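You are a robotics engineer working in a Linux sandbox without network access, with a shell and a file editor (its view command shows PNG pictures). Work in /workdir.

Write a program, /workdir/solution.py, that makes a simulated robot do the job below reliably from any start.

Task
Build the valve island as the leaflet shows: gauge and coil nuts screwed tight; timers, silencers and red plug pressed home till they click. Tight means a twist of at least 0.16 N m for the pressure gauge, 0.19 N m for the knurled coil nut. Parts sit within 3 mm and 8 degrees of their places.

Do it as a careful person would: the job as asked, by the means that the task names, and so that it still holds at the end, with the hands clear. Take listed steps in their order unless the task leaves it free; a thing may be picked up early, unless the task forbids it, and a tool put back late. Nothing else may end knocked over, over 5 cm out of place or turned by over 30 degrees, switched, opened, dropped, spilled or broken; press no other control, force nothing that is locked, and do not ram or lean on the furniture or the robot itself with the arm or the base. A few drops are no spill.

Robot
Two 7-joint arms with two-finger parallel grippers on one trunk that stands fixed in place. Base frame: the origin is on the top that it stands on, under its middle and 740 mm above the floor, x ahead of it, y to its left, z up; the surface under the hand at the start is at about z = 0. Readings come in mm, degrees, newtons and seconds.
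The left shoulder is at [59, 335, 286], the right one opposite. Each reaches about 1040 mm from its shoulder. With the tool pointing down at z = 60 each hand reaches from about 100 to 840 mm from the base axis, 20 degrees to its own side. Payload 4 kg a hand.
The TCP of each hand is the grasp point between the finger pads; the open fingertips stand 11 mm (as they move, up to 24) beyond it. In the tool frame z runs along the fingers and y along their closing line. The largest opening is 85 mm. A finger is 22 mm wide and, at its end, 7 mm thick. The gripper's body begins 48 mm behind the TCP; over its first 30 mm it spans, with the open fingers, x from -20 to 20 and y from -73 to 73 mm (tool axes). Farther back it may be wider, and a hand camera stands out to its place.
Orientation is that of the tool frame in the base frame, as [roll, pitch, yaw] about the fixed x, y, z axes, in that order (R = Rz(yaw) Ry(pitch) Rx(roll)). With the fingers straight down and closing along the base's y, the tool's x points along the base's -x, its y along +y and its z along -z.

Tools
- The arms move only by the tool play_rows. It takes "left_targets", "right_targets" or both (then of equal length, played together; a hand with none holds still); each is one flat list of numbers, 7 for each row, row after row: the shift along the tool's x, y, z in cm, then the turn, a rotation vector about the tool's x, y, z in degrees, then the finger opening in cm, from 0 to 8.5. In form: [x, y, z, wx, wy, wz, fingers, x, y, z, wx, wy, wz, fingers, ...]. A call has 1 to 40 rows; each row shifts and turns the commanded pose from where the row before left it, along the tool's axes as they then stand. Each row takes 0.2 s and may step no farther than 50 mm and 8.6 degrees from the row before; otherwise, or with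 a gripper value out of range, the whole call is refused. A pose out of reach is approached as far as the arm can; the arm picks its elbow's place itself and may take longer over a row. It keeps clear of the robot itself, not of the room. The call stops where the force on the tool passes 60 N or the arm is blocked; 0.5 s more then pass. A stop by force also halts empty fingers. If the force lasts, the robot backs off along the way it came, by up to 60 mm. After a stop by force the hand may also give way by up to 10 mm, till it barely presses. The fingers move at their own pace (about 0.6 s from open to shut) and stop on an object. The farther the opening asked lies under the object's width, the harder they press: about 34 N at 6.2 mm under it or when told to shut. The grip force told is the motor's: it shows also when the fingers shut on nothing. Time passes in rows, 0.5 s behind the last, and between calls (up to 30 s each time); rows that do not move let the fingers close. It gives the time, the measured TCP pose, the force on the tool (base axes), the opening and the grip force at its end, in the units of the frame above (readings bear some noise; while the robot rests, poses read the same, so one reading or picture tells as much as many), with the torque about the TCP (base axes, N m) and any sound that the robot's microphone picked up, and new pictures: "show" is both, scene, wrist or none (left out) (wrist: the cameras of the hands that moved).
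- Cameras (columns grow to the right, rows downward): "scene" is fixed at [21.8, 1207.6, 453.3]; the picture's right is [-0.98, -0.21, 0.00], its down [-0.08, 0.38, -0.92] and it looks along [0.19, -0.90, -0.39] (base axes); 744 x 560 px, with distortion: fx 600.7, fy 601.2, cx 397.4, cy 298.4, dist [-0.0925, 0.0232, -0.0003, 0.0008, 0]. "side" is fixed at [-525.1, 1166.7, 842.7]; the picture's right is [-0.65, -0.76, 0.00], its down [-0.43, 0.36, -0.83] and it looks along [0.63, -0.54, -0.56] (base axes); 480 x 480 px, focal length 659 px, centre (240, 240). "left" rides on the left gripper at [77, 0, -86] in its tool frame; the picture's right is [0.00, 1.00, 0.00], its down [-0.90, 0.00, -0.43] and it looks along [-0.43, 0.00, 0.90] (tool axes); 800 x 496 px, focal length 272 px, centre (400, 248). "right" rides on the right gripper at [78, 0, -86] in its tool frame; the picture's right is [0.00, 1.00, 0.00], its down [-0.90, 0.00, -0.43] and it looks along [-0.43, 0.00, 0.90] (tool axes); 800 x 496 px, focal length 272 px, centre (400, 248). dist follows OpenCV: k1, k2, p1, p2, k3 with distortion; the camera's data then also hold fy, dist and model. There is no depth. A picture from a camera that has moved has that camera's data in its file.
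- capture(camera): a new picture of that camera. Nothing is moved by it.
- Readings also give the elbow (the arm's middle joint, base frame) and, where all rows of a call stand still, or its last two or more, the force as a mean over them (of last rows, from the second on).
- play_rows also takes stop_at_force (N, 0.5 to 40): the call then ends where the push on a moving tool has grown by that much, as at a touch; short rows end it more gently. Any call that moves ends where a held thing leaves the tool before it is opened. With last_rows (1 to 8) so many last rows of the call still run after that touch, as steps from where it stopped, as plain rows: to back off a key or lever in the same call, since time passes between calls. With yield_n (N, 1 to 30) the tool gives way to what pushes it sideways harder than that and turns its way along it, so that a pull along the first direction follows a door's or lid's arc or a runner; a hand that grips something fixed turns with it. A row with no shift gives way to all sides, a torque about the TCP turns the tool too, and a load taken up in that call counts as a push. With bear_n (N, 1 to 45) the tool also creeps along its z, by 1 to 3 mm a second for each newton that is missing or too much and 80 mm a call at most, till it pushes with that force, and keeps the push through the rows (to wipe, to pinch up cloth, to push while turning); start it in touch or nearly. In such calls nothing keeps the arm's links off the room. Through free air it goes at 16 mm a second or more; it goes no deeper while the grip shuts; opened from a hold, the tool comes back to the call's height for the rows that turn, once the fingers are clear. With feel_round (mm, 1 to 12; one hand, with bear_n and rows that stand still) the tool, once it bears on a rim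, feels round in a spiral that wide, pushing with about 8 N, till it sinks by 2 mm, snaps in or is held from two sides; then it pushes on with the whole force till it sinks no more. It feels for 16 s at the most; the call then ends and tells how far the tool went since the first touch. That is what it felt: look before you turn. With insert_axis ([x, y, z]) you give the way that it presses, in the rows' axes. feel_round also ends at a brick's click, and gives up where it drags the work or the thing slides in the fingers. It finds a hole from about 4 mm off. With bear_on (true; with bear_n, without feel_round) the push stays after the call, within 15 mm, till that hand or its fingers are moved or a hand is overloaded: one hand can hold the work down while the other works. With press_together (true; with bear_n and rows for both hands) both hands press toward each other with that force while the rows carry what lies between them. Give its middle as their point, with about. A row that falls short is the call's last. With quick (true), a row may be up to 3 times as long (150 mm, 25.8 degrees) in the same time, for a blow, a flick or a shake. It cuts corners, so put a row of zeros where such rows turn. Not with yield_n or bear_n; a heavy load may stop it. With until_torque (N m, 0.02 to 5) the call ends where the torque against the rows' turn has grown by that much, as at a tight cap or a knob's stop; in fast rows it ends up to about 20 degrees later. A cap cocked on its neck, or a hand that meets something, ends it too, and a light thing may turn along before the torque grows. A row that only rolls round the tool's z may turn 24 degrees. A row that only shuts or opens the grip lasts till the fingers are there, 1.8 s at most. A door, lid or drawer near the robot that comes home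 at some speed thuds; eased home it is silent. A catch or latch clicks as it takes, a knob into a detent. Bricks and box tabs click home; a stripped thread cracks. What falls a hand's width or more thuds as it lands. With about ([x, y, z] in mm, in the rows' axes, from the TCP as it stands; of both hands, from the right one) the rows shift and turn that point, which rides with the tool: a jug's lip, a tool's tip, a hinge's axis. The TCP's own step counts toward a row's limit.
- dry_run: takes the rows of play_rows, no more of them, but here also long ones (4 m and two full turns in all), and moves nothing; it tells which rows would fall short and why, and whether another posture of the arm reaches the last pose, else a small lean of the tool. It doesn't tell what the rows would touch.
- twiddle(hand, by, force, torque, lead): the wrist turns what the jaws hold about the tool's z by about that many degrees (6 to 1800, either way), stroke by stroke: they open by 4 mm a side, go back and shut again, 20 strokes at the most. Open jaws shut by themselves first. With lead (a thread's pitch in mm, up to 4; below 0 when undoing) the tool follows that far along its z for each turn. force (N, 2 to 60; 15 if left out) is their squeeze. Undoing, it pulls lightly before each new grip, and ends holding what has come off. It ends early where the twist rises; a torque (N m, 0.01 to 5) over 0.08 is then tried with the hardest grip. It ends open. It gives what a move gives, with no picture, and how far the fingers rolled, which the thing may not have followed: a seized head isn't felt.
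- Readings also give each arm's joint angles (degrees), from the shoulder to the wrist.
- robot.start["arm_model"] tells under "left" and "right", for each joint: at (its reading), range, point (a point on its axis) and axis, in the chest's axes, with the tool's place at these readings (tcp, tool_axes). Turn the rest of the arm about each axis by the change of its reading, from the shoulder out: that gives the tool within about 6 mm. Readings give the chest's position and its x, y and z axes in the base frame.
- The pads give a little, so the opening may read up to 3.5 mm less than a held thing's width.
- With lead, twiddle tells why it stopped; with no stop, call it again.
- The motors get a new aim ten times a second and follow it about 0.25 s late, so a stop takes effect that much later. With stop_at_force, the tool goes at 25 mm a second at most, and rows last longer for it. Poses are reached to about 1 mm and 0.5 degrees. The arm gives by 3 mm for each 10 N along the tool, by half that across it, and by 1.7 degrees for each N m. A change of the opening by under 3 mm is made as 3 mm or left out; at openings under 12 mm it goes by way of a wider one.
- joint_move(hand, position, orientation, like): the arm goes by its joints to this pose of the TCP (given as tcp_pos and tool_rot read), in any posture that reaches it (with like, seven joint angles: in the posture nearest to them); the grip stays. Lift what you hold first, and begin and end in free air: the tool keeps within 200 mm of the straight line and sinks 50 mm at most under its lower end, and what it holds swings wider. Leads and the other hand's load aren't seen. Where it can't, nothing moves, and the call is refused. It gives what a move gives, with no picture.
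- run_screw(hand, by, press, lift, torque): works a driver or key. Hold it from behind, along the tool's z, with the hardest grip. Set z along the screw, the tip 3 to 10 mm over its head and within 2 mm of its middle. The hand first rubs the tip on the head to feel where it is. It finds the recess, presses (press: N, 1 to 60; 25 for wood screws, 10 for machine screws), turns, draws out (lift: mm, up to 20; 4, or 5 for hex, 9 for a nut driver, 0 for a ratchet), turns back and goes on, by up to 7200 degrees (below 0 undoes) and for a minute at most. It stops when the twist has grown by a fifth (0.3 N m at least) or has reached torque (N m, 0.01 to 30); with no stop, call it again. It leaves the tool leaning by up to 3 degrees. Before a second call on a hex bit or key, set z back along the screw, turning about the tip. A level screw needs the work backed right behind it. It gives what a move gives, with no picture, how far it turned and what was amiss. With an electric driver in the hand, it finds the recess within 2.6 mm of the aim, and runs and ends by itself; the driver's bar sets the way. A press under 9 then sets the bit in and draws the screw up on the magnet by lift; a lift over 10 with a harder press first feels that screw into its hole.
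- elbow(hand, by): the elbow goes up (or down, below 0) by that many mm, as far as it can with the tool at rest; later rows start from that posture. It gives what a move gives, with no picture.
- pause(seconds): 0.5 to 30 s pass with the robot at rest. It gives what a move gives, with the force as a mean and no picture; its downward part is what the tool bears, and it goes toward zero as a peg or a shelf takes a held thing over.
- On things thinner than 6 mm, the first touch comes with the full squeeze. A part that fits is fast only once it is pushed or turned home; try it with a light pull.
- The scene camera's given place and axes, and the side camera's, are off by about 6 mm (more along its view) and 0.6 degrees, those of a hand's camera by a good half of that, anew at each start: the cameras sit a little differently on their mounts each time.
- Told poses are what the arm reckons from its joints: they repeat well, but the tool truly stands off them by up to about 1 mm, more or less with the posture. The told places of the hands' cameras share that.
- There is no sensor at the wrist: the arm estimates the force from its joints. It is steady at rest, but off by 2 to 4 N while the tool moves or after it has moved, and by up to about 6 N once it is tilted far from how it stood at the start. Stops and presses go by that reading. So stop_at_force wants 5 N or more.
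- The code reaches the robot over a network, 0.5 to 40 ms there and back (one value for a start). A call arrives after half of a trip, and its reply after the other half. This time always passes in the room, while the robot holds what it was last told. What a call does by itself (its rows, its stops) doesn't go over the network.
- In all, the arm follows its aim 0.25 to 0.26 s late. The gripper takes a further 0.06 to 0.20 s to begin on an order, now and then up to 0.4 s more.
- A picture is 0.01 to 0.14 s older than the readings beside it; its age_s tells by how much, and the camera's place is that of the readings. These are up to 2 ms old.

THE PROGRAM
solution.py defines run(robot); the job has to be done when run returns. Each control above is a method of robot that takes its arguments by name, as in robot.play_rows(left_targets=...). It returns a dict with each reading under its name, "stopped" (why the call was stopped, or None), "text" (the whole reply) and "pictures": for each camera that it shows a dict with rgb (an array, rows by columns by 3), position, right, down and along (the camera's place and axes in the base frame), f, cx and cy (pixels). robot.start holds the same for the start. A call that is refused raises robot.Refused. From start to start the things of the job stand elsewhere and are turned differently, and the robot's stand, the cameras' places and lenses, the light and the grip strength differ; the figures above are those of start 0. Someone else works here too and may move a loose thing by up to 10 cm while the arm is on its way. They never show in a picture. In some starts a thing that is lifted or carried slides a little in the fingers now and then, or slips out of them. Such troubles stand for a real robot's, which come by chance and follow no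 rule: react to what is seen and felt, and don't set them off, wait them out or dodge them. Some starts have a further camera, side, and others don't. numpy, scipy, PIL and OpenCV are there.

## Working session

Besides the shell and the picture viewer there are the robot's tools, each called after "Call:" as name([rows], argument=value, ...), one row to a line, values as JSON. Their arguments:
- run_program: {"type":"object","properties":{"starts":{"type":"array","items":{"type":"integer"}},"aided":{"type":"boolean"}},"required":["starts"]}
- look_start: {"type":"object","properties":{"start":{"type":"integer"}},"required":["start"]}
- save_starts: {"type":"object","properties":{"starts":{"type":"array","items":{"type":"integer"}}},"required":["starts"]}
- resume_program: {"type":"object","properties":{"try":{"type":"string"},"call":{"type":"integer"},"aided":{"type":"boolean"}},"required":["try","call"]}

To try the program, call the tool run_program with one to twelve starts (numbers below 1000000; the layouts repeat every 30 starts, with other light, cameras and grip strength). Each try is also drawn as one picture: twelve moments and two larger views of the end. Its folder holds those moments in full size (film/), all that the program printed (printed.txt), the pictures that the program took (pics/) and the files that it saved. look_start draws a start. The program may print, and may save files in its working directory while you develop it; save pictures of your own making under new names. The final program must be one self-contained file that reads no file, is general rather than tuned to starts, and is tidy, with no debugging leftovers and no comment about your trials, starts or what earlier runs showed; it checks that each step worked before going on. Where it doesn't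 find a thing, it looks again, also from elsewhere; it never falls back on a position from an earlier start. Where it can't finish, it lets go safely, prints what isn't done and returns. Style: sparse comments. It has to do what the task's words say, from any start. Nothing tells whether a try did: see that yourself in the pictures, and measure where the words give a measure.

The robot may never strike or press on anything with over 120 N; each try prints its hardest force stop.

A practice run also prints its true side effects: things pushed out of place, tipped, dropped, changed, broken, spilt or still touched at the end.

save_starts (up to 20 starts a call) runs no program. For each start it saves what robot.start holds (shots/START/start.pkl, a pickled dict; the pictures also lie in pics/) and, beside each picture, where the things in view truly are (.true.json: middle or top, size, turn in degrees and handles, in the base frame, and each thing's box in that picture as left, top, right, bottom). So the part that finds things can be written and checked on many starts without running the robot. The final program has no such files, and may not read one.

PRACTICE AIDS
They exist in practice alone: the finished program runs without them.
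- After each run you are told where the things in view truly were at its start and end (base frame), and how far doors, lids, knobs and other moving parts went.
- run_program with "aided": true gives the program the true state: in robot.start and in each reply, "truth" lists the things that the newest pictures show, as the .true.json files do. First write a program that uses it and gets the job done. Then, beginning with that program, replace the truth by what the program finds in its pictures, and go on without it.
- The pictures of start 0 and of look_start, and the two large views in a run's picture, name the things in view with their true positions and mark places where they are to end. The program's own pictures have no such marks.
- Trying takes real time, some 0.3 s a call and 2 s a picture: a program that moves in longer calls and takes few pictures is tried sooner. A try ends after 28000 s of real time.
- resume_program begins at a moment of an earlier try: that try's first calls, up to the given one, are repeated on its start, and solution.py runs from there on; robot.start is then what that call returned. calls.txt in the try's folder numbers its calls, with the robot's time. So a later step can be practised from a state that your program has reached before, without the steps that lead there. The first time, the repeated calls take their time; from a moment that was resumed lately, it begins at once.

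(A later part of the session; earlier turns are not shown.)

```bash
cd /workdir && ls runs | tail -20 && ls -la --time-style=full-iso runs/015* | head -60 && wc -l src/*
```

```text
006_start12
006_start2
006_start21
006_start27
006_start28
007_start2
008_start2
009_start2
010_start2
011_start2
012_start22
012_start24
013_start22
013_start24
014_start22
014_start24
015_start12
015_start17
015_start2
015_start8
runs/015_start12:
total 5832
drwxr-xr-x  4 agent agent    4096 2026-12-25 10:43:21.731396478 +0000 .
drwxr-xr-x 26 agent agent    4096 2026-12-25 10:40:42.291389753 +0000 ..
-rw-r--r--  1 agent agent     572 1970-01-01 00:00:00.000000000 +0000 calls.txt
drwxr-xr-x  2 agent agent    4096 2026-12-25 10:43:21.711396477 +0000 film
-rw-r--r--  1 agent agent 1329636 1970-01-01 00:00:00.000000000 +0000 film.png
-rw-r--r--  1 agent agent   27910 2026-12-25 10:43:09.084758547 +0000 log.txt
drwxr-xr-x  2 agent agent    4096 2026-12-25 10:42:38.951036914 +0000 pics
-rw-r--r--  1 agent agent     455 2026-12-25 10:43:09.084758547 +0000 printed.txt
-rw-r--r--  1 agent agent   80062 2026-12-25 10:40:39.897797960 +0000 solution.py
-rw-r--r--  1 agent agent     851 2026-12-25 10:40:40.799857925 +0000 state0.pkl
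-rw-r--r--  1 agent agent    1285 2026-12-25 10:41:44.299221504 +0000 state15.pkl
-rw-r--r--  1 agent agent    3255 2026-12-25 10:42:58.026831888 +0000 state29.pkl
-rw-r--r--  1 agent agent  533548 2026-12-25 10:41:00.640156466 +0000 view001.pkl
-rw-r--r--  1 agent agent  517693 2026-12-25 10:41:07.006419490 +0000 view002.pkl
-rw-r--r--  1 agent agent  469350 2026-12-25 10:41:13.668337555 +0000 view003.pkl
-rw-r--r--  1 agent agent  473564 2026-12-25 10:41:19.520902321 +0000 view004.pkl
-rw-r--r--  1 agent agent  501588 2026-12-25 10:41:24.837803754 +0000 view005.pkl
-rw-r--r--  1 agent agent  538621 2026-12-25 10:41:38.452070281 +0000 view006.pkl
-rw-r--r--  1 agent agent  509292 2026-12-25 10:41:43.957444619 +0000 view007.pkl
-rw-r--r--  1 agent agent  448020 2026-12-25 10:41:50.595252667 +0000 view008.pkl
-rw-r--r--  1 agent agent  481978 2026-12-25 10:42:38.980094234 +0000 view009.pkl

runs/015_start17:
total 7020
drwxr-xr-x  4 agent agent    4096 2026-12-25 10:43:24.655396601 +0000 .
drwxr-xr-x 26 agent agent    4096 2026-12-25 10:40:42.291389753 +0000 ..
-rw-r--r--  1 agent agent     548 1970-01-01 00:00:00.000000000 +0000 calls.txt
drwxr-xr-x  2 agent agent    4096 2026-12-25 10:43:24.643396600 +0000 film
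-rw-r--r--  1 agent agent 1175868 1970-01-01 00:00:00.000000000 +0000 film.png
-rw-r--r--  1 agent agent   26968 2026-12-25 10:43:13.811499278 +0000 log.txt
drwxr-xr-x  2 agent agent    4096 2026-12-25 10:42:18.348255857 +0000 pics
-rw-r--r--  1 agent agent     383 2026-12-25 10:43:13.811499278 +0000 printed.txt
-rw-r--r--  1 agent agent   80062 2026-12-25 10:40:36.168888433 +0000 solution.py
-rw-r--r--  1 agent agent     851 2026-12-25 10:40:37.149435134 +0000 state0.pkl
-rw-r--r--  1 agent agent    1285 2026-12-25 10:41:56.263211441 +0000 state18.pkl
-rw-r--r--  1 agent agent    3419 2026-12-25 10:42:36.215209537 +0000 state24.pkl
-rw-r--r--  1 agent agent    3419 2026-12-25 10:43:02.416537487 +0000 state25.pkl
-rw-r--r--  1 agent agent    3419 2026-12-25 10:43:05.374816333 +0000 state26.pkl
-rw-r--r--  1 agent agent    3419 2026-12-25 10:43:08.471398328 +0000 state27.pkl
-rw-r--r--  1 agent agent  572776 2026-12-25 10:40:58.710767896 +0000 view001.pkl
-rw-r--r--  1 agent agent  554850 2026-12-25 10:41:05.136013282 +0000 view002.pkl
-rw-r--r--  1 agent agent  526045 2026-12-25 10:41:19.874933084 +0000 view003.pkl
-rw-r--r--  1 agent agent  542967 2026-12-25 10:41:27.646517053 +0000 view004.pkl
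-rw-r--r--  1 agent agent  536166 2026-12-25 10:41:38.345114025 +0000 view005.pkl
-rw-r--r--  1 agent agent  544529 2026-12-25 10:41:43.988359261 +0000 view006.pkl
-rw-r--r--  1 agent agent  537736 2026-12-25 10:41:48.682483859 +0000 view007.pkl
-rw-r--r--  1 agent agent  537227 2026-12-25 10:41:55.851392855 +0000 view008.pkl
-rw-r--r--  1 agent agent  510039 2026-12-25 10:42:01.210893960 +0000 view009.pkl
-rw-r--r--  1 agent agent  499468 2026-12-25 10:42:06.086419827 +0000 view010.pkl
-rw-r--r--  1 agent agent  467425 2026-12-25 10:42:18.379090809 +0000 view011.pkl

runs/015_start2:
total 24768
drwxr-xr-x  4 agent agent    4096 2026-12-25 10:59:44.027437909 +0000 .
drwxr-xr-x 26 agent agent    4096 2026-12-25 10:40:42.291389753 +0000 ..
-rw-r--r--  1 agent agent    7190 1970-01-01 00:00:00.000000000 +0000 calls.txt
drwxr-xr-x  2 agent agent    4096 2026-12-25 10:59:43.999437908 +0000 film
-rw-r--r--  1 agent agent 1385803 1970-01-01 00:00:00.000000000 +0000 film.png
   94 src/10_geom.py
  190 src/20_body.py
  114 src/30_parts.py
  266 src/40_vision.py
  186 src/50_arm.py
  146 src/60_plan.py
  473 src/70_job.py
 1469 total
```

```bash
cd /workdir && cat src/10_geom* src/20_body* src/30_parts*
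```

```text
"""Builds the valve island: gauge, coils, coil nuts, timers, silencers and plug, in the leaflet's order.

Everything is found with the hand cameras by fitting simple models to the pictures. Lengths are in mm,
angles in degrees, and poses are 4 x 4 matrices.
"""
from collections import namedtuple
from contextlib import suppress
from functools import cached_property, lru_cache, partial
from itertools import product

import cv2
import numpy as np
from scipy import ndimage
from scipy.spatial.transform import Rotation

X, Y, Z = np.eye(3)
DOWN = np.diag([-1.0, 1.0, -1.0])


class Setback(Exception):
    """A step didn't work out, but another go at it may."""


# ---------------------------------------------------------------- geometry

def rot(axis, degrees):
    vectors = np.multiply.outer(degrees, axis)
    return Rotation.from_rotvec(vectors.reshape(-1, 3), degrees=True).as_matrix().reshape(vectors.shape + (3,))


def rotvec(R):
    return Rotation.from_matrix(R).as_rotvec(degrees=True)


def length(v):
    return np.linalg.norm(v, axis=-1)


def unit(v):
    return v / np.maximum(length(v), 1e-9)[..., None]


def ramp(value, zero, one):
    return np.clip((value - zero) / (one - zero), 0, 1)


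def frame(R=None, p=(0, 0, 0)):
    R = np.eye(3) if R is None else np.asarray(R, float)
    p = np.asarray(p, float)
    T = np.zeros(np.broadcast_shapes(R.shape[:-2], p.shape[:-1]) + (4, 4))
    T[..., :3, :3], T[..., :3, 3], T[..., 3, 3] = R, p, 1
    return T


def inv(T):
    Rt = np.swapaxes(T[..., :3, :3], -1, -2)
    return frame(Rt, -np.einsum("...ij,...j->...i", Rt, T[..., :3, 3]))


def apply(T, points):
    return np.asarray(points, float) @ T[:3, :3].T + T[:3, 3]


def shifted(T, d):
    return frame(T[..., :3, :3], T[..., :3, 3] + d)


def turned(T, axis, degrees, about):
    R = rot(axis, degrees)
    return frame(R, about - R @ about) @ T


def apart(A, B):
    """Distance and angle between poses."""
    cosine = (np.sum(A[..., :3, :3] * B[..., :3, :3], (-1, -2)) - 1) / 2
    return length(A[..., :3, 3] - B[..., :3, 3]), np.degrees(np.arccos(np.clip(cosine, -1, 1)))


def leans_alike(A, B):
    """Whether poses differ only by a turn about the vertical."""
    return length(A[..., 2, :3] - B[..., 2, :3]) < 0.08


def line(A, B, step=45.0):
    """Poses from A (left out) to B along a straight line."""
    w = rotvec(A[:3, :3].T @ B[:3, :3])
    d = B[:3, 3] - A[:3, 3]
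    n = int(max(1, np.ceil(length(d) / step), np.ceil(length(w) / 8)))
    s = np.arange(1, n + 1) / n
    return list(frame(A[:3, :3] @ rot(w, s), A[:3, 3] + np.outer(s, d)))


def grid(*axes):
    return np.array(list(product(*axes)), float)


# ---------------------------------------------------------------- shapes

SIDES = np.column_stack([np.cos(np.arange(24) * np.pi / 12), np.sin(np.arange(24) * np.pi / 12)])
FACES = np.vstack([np.column_stack([SIDES, np.zeros(24)]), Z, -Z])
CONTRAST = {"black": (-1, -1, -1), "white": (1, 1, 1), "metal": (0, 0, 0), "yellow": (1, 1, -2),
            "bronze": (1, 0, -1), "red": (2, -1, -1), "blue": (-1, 0, 1), "green": (-2, 0, 1)}
COLOURS = list(CONTRAST)
PLAIN = [COLOURS.index(colour) for colour in ("white", "metal", "blue", "green")]


def block(x0, x1, y0, y1, z0, z1, colour=None, corner=0.0):
    return ((x0 + x1) / 2, (y0 + y1) / 2, abs(x1 - x0) / 2, abs(y1 - y0) / 2, corner, z0, z1), colour


def rod(radius, z0, z1, colour=None, x=0.0, y=0.0):
    return (x, y, radius, radius, radius, z0, z1), colour


def lifted(points, z):
    return np.column_stack([points, np.broadcast_to(z, len(points))])


def outline(solid, spacing, corners=True):
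    """Points, outward normals and lengths round a solid's cross-section."""
    x, y, a, b, r = solid[:5]
    points, normals, lengths = [], [], []
    for k, (sx, sy) in enumerate([(1, 1), (-1, 1), (-1, -1), (1, -1)]):
        centre = np.array([x + sx * (a - r), y + sy * (b - r)])
        if r > 0 and (corners or r > 0.9 * min(a, b)):
            n = max(2, round(r * np.pi / 2 / spacing))
            t = (k + (np.arange(n) + 0.5) / n) * np.pi / 2
            normals.append(np.column_stack([np.cos(t), np.sin(t)]))
            points.append(centre + r * normals[-1])
            lengths.append(np.full(n, r * np.pi / 2 / n))
        side = 2 * ((b if k % 2 else a) - r)
        if side > 0.1:
            n = max(1, round(side / spacing))
            out, way = SIDES[(6 * k + 6) % 24], SIDES[(6 * k + 12) % 24]
            points.append(centre + r * out + np.outer((np.arange(n) + 0.5) / n * side, way))
            normals.append(np.tile(out, (n, 1)))
            lengths.append(np.full(n, side / n))
    return np.vstack(points), np.vstack(normals), np.concatenate(lengths)


class Body:
    """Upright prisms with rounded corners; one of no thickness is a mark on a face."""

    def __init__(self, *pieces):
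        self.solids = np.array([piece[0] for piece in pieces], float)
        self.colours = [piece[1] for piece in pieces]
        self.thick = self.solids[:, 6] > self.solids[:, 5]
        s = self.bulk = self.solids[self.thick]
        rims = s[:, None, :2] + np.sign(SIDES + 1e-6) * (s[:, None, 2:4] - s[:, None, 4:5]) + s[:, None, 4:5] * SIDES
        self.corners = np.array([np.vstack([lifted(rim, z0), lifted(rim, z1)]) for rim, (z0, z1) in zip(rims, s[:, 5:])])
        self.planes = (self.corners @ FACES.T).max(1)
        self.centres = np.column_stack([s[:, :2], s[:, 5:].mean(1)])
        self.radii = length(self.corners - self.centres[:, None]).max(1)
        self.middle = (self.corners.min((0, 1)) + self.corners.max((0, 1))) / 2
        self.radius = length(self.corners - self.middle).max()

    def extent(self, direction):
        return (self.corners @ direction).max()

    def distance(self, points):
        """How far points lie outside; below 0 inside."""
        return ((points @ FACES.T)[:, None] - self.planes).max(-1).min(-1)

    def hides(self, points, eye, grow=-0.4):
        way, centres = points - eye, self.centres - eye
        far = length(way)[:, None]
        along = way @ centres.T / far
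        closest = np.clip(along, 0, far)
        i, j = np.nonzero(length(centres) ** 2 - closest * (2 * along - closest) < (self.radii + 2 * abs(grow)) ** 2)
        rate = way[i] @ FACES.T + 1e-9
        t = (self.planes[j] + grow - FACES @ eye) / rate
        hidden = np.zeros(len(points), bool)
        hidden[i[np.where(rate < 0, t, 0).max(-1) < np.where(rate > 0, t, 1).min(-1).clip(max=1)]] = True
        return hidden

    @cached_property
    def spacing(self):
        return max(1.5, self.radius / 40)

    @cached_property
    def rims(self):
        rims = []
        for solid, colour, thick in zip(self.solids, self.colours, self.thick):
            p, n, _ = outline(solid, self.spacing, corners=False)
            for z, up in (((solid[5], -1), (solid[6], 1)) if thick else ((solid[6], 0),)) if colour else ():
                rims.append(np.hstack([lifted(p, z), lifted(n[:, ::-1] * [-1, 1], 0), -lifted(n, up),
                                       np.tile(CONTRAST[colour], (len(p), 1))]))
        return np.vstack(rims)

    def edges(self, eye):
        """The edges that show from eye: points, tangents, ways inward and colour contrasts."""
        rims = self.rims.copy()
        facing = (rims[:, :3] - eye) * rims[:, 6:9]
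        rims[(facing[:, 0] + facing[:, 1] > 0) & (facing[:, 2] > 0), 9:] = 0
        found = [rims]
        for (x, y, a, b, r, z0, z1), colour in zip(self.solids, self.colours):
            n = int((z1 - z0) / self.spacing)
            for side in (-1, 1) if n and colour else ():
                p = np.array([x, y])
                for _ in range(2):
                    out = side * unit((eye[:2] - p)[::-1] * [-1, 1])
                    p = [x, y] + np.sign(out) * [a - r, b - r] + r * out
                rows = np.tile([*p, 0, *Z, *-out, 0, *CONTRAST[colour]], (n, 1))
                rows[:, 2] = z0 + (np.arange(n) + 0.5) / n * (z1 - z0)
                found.append(rows)
        found = np.vstack(found)
        return np.split(found[~self.hides(found[:, :3], eye)], 4, axis=1)

    @lru_cache(maxsize=64)
    def skin(self, spacing):
        """Points on the surface with their normals, areas and colour numbers."""
        rows = []
        for solid, colour in zip(self.solids[self.thick], np.array(self.colours, object)[self.thick]):
            x, y, a, b, r, z0, z1 = solid
            p, n, lengths = outline(solid, spacing)
            nx, ny, nz = (max(2, round(v / spacing)) for v in (2 * a, 2 * b, z1 - z0))
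            own = [np.column_stack([lifted(p, z0 + (k + 0.5) / nz * (z1 - z0)), lifted(n, 0), lengths * (z1 - z0) / nz])
                   for k in range(nz)]
            face = ((grid(range(nx), range(ny)) + 0.5) / [nx, ny] * 2 - 1) * [a, b]
            face = face[length(np.maximum(abs(face) - [a - r, b - r], 0)) <= r] + [x, y]
            area = (4 * a * b - (4 - np.pi) * r * r) / len(face)
            own += [np.hstack([lifted(face, z), np.tile([0, 0, s, area], (len(face), 1))]) for z, s in ((z0, -1), (z1, 1))]
            rows.append(lifted(np.vstack(own), COLOURS.index(colour or "metal")))
        rows = np.vstack(rows)
        for (x, y, a, b, r, z0, z1), colour in zip(self.solids, self.colours):
            if z0 == z1 and min(a, b) > spacing / 2:
                inside = length(np.maximum(abs(rows[:, :2] - [x, y]) - [a - r, b - r], 0)) <= r
                rows[inside & (abs(rows[:, 2] - z0) < 0.01), 7] = COLOURS.index(colour)
        rows = rows[self.distance(rows[:, :3] + 0.2 * rows[:, 3:6]) > 0]
        return rows[:, :3], rows[:, 3:6], rows[:, 6], rows[:, 7].astype(int)

    @cached_property
    def cloud(self):
        """Points all over the body, closer together on its small pieces."""
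        points = []
        for solid, corners, radius in zip(self.bulk, self.corners, self.radii):
            spacing = np.clip(radius / 3, 5, 22)
            rim = np.vstack([outline(solid, spacing)[0], corners[1:24:6, :2]])
            points += [lifted(rim, z) for z in np.linspace(*solid[5:], 2 + int((solid[6] - solid[5]) / spacing))]
        points = np.vstack(points)
        return points[self.distance(points) > -0.5]


def fingertip(opening):
    """How far the fingertips stand beyond the TCP."""
    return np.sqrt(57.5 ** 2 - (opening / 2 - 5.7) ** 2) - 32.2


def fingers(opening, t):
    h, pieces = opening / 2 + 0.4, [block(-24, 24, -38, 38, -100, -56)]
    for s in (-1, 1):
        pieces += [block(-11, 11, s * h, s * (h + 6.5), t - 37.5, t, "black"),
                   block(-8, 8, s * (h + 6), s * (h + 12), t - 40, t - 7),
                   block(-14, 14, s * (h + 1), s * (h + 15), t - 52, t - 35),
                   block(-14, 14, s * (h + 10), s * (h + 32), t - 62, t - 44),
                   block(-19.5, 19.5, s * (h / 2 + 5), s * (h + 14), t - 66, t - 42),
                   block(-19.5, 19.5, s * 7, s * (h / 2 + 48), -95, t - 62)]
    return pieces


@lru_cache(maxsize=None)
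def gripper(opening):
    """What the hand's camera sees of the hand."""
    return Body(*fingers(opening, fingertip(opening)))


@lru_cache(maxsize=None)
def hand(opening, width):
    """The room that hand, camera and wrist take while the fingers go from an opening to a width."""
    return Body(*fingers(opening, fingertip(width)), rod(39, -150, -94), rod(48, -360, -135), block(-58, -35, -22, 22, -118, -78),
                block(0, 76, -48, 48, -175, -135), block(35, 70, -9, 9, -126, -96), block(62, 102, -17, 17, -117, -77))


class Thing:
    def __init__(self, body, pose, kind=None):
        self.body, self.pose, self.kind = body, pose, kind

    @property
    def middle(self):
        return apply(self.pose, self.body.middle)

    def hides(self, points, eye, grow=-0.4):
        back = inv(self.pose)
        return self.body.hides(apply(back, points), apply(back, eye), grow)


# ---------------------------------------------------------------- the station and its parts

TOP = 32.0
STEMS = (-56, 0, 56)
RINGS = np.array([[-43, -73, 33.3], [-43, 73, 33.3], [-43, 30, 33.3]])
MANIFOLD = Body(
    block(-62.5, 62.5, -95, 95, 0, TOP, "metal", 3), block(-11, 11, -116, 116, 0, 3),
    *[rod(4.5, 3, 7.5, None, 0, y) for y in (-106, 106)],
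    *[rod(r, z, z, colour, x, y) for (x, y, z), ring, hole in zip(RINGS, (8, 8, 7), (3.7, 3.7, 2.8))
      for r, colour in ((ring, "blue"), (hole, "black"))],
    rod(9.1, 33.7, 33.7, "metal", -43, -20), rod(5.4, 33.7, 33.7, "black", -43, -20),
    *[rod(r, z0, z1, "metal", x, y) for y in STEMS for r, z0, z1, x in ((6, TOP, 68, 42), (3.9, 68, 77.3, 42), (2.5, TOP, 38.5, 10))])
RACK = Body(block(-68, 148, 158, 202, 0, 21))
# What to keep off, seen from the manifold: the leaflets, the wall and the kit beyond the tape.
SURROUNDINGS = Body(
    *[block(238 + x, 900, y - 228, y + 228, 0, 10 + 1.38 * x) for x in range(0, 196, 7) for y in (0, -605)],
    block(470, 900, -1500, 900, 0, 1500), block(50, 150, -420, -300, 0, 18), block(-62, 24, -420, -334, 0, 66),
    block(116, 148, -420, -362, 0, 46), block(-130, 200, -900, -415, 0, 150))
BENCH = (-340, 250), (-298, 250)
TRUNK = Body(rod(51, 0, 45), block(-130, 77, -28, 28, 68, 88, None, 8), block(-400, 20, -22, 22, 88, 1500, None, 20),
             *[rod(50, 0, 1500, None, 60, y) for y in (-330, 330)])


def lay(down):
    """The rotation that makes a part's direction point down."""
    axis = np.cross(down, -Z)
    return rot(unit(axis) if length(axis) > 1e-6 else Y, np.degrees(np.arccos(-unit(down)[2])))


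class Kind:
    """A sort of part, drawn as it stands when fitted.

    seats: its places on the manifold. entry: how far above its seat it meets what takes it.
    lead: how much of that way it sinks under a light touch. short: how much of it the fingers can't follow.
    thread: pitch and degrees of turn, if it is screwed. clicks: it is a push fit.
    spins: turns about z that change nothing. downs: the sides it may rest on; it is put down on the first two.
    grips: closing axis, middle and width; only the first suits the seat. floor: the lowest the fingers may be.
    patches: colours it is spotted by, each with its height, a radius where it shows and one where it doesn't.
    """

    def __init__(self, name, body, seats, entry, lead, spins, downs, grips, floor, patches, thread=None, clicks=False, short=0):
        self.name, self.body, self.seats = name, body, frame(p=seats)
        self.entry, self.lead, self.floor, self.thread, self.clicks, self.patches = entry, lead, floor, thread, clicks, patches
        self.short = short
        self.round, self.twins = spins > 2, frame(rot(Z, np.arange(spins) * 360 / spins))
        self.rests = np.array([frame(lay(down), body.extent(unit(down)) * Z) for down in downs])
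        limits = [(unit(down), body.extent(unit(down)) - 2) for down in downs if length(down) == 1]
        found = [(self.grasp(closing * sign, middle, width, tilt, limits), width, i == 0)
                 for i, (closing, middle, width) in enumerate(grips)
                 for sign in ((1,) if spins > 1 and closing[2] == 0 else (1, -1)) for tilt in range(-180, 180, 15)]
        self.grasps, self.widths, self.fitting = (np.array(column) for column in zip(*[f for f in found if f[0] is not None]))

    def grasp(self, closing, middle, width, tilt, limits):
        """The tool's pose in the part, with the pads drawn back from whatever the part may stand on."""
        along = rot(closing, tilt) @ (X if closing[2] else -Z)
        across = np.cross(closing, along)
        end = middle + 10 * along
        for down, limit in [(-Z, -self.floor)] + [(s * d, v) for d, v in limits for s in ((1, -1) if d[0] and self.round else (1,))]:
            if down @ along > 0.2 and abs(down @ closing) < 0.5:
                end = end - down * max(0, down @ end + 11 * abs(down @ across) - limit)
        if min((end - middle) @ along, 11 - abs((end - middle) @ across)) > 0.5:
            return frame(np.column_stack([across, closing, along]), end - fingertip(width) * along)

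    def resting(self, poses):
        """The number of the rest that each pose is nearest to."""
        up = poses[..., 2, :3]
        if self.round:
            up = length(up[..., :2])[..., None] * X + up * Z
        return (up @ self.rests[:, 2, :3].T).argmax(-1)

    def lies(self, rests, step):
        """The ways it may rest, with its middle over the origin."""
        poses = []
        for rest in rests:
            upright = abs(rest[2, 2]) > 0.99
            rest = shifted(rest, -apply(rest, self.body.middle) * [1, 1, 0])
            poses += list(frame(rot(Z, np.arange(0, 360 / len(self.twins) if upright else 360, max(step, 15)))) @ rest)
        return np.array(poses)


GAUGE = Kind(
    "pressure gauge",
    Body(rod(5, 0, 8, "bronze"), rod(7.5, 8, 17.5, "bronze"), rod(20, 17.5, 36.5, "black"), rod(18.2, 36.5, 36.5, "white")),
    seats=[(-43, -20, 26.5)], entry=7.2, lead=2.5, spins=24, downs=[-Z, -X, Z, -0.9 * X - 0.79 * Z],
    grips=[(Y, 27.5 * Z, 40)], floor=12, patches=[("black", 36, 19.5, 14), ("black", 22, 12, 36)], thread=(1.0, 1050))
COIL = Kind(
    "coil",
    Body(block(-15, 15, -15, 15, 0, 36, "black", 2.5), block(-47, -15, -15, 15, 0, 19.5, "black", 2.5),
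         block(-35.7, -28.3, -6, 6, 19.5, 27.5, "white", 0.5), rod(6.2, 36, 36, "black")),
    seats=[(42, y, TOP) for y in STEMS], entry=45.3, lead=43, spins=1, downs=[-Z, X, Y, -Y, -X, Z, Z - 0.42 * X],
    grips=[(Y, 18 * Z - 6 * X, 30), (X, 12 * Z, 62), (Z, 18 * Z, 36)], floor=2, patches=[("black", 14, 8, 46)])
NUT = Kind(
    "coil nut",
    Body(rod(7.5, 0, 4.5, "metal"), rod(12, 4.5, 14, "metal"), rod(4.5, 14, 14, "black"), rod(4.5, 0, 0, "black")),
    seats=[(42, y, 68) for y in STEMS], entry=9.3, lead=0.8, spins=24, downs=[-Z, -X, Z],
    grips=[(Y, 9.5 * Z, 25)], floor=2.5, patches=[("black", 13.5, 1.5, 9)], thread=(1.2, 2200))
TIMER = Kind(
    "timer",
    Body(block(-13.5, 13.5, -13.5, 13.5, 0, 30.3, "yellow", 2.5), rod(5.3, 30.3, 30.3, "black"),
         block(-4.6, 4.6, -0.9, 0.9, 30.3, 30.3, "white"), *[rod(1.3, 30.3, 30.3, "green", 0, y) for y in (-9, 9)],
         block(-4.3, 4.3, -6.3, 6.3, 0, 0, "black")),
    seats=[(10, y, 52) for y in STEMS], entry=7.5, lead=-1.5, spins=2, downs=[-Z, X, Y, Z],
    grips=[(Y, 16 * Z, 27), (X, 16 * Z, 27), (Z, 15 * Z, 30)], floor=2, patches=[("yellow", 15, 8, 27)], clicks=True)
SILENCER = Kind(
    "silencer", Body(rod(3.75, 0, 14, "black"), rod(7.8, 14, 19.7, "black"), rod(7.5, 19.7, 48.7, "bronze")),
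    seats=RINGS[:2] - 12 * Z, entry=12, lead=5, spins=24, downs=[-X],
    grips=[(Y, 35 * Z, 15.4)], floor=15, patches=[("bronze", 8, 3, 19)], clicks=True)
PLUG = Kind(
    "red plug", Body(rod(2.8, 0, 14, "black"), rod(6.5, 14, 31.7, "red")),
    seats=RINGS[2:] - 12 * Z, entry=12, lead=4, spins=24, downs=[-X],
    grips=[(Y, 24 * Z, 13.4)], floor=9, patches=[("red", 7, 2.5, 15)], clicks=True, short=5)
ORDER = GAUGE, COIL, NUT, TIMER, SILENCER, PLUG
```

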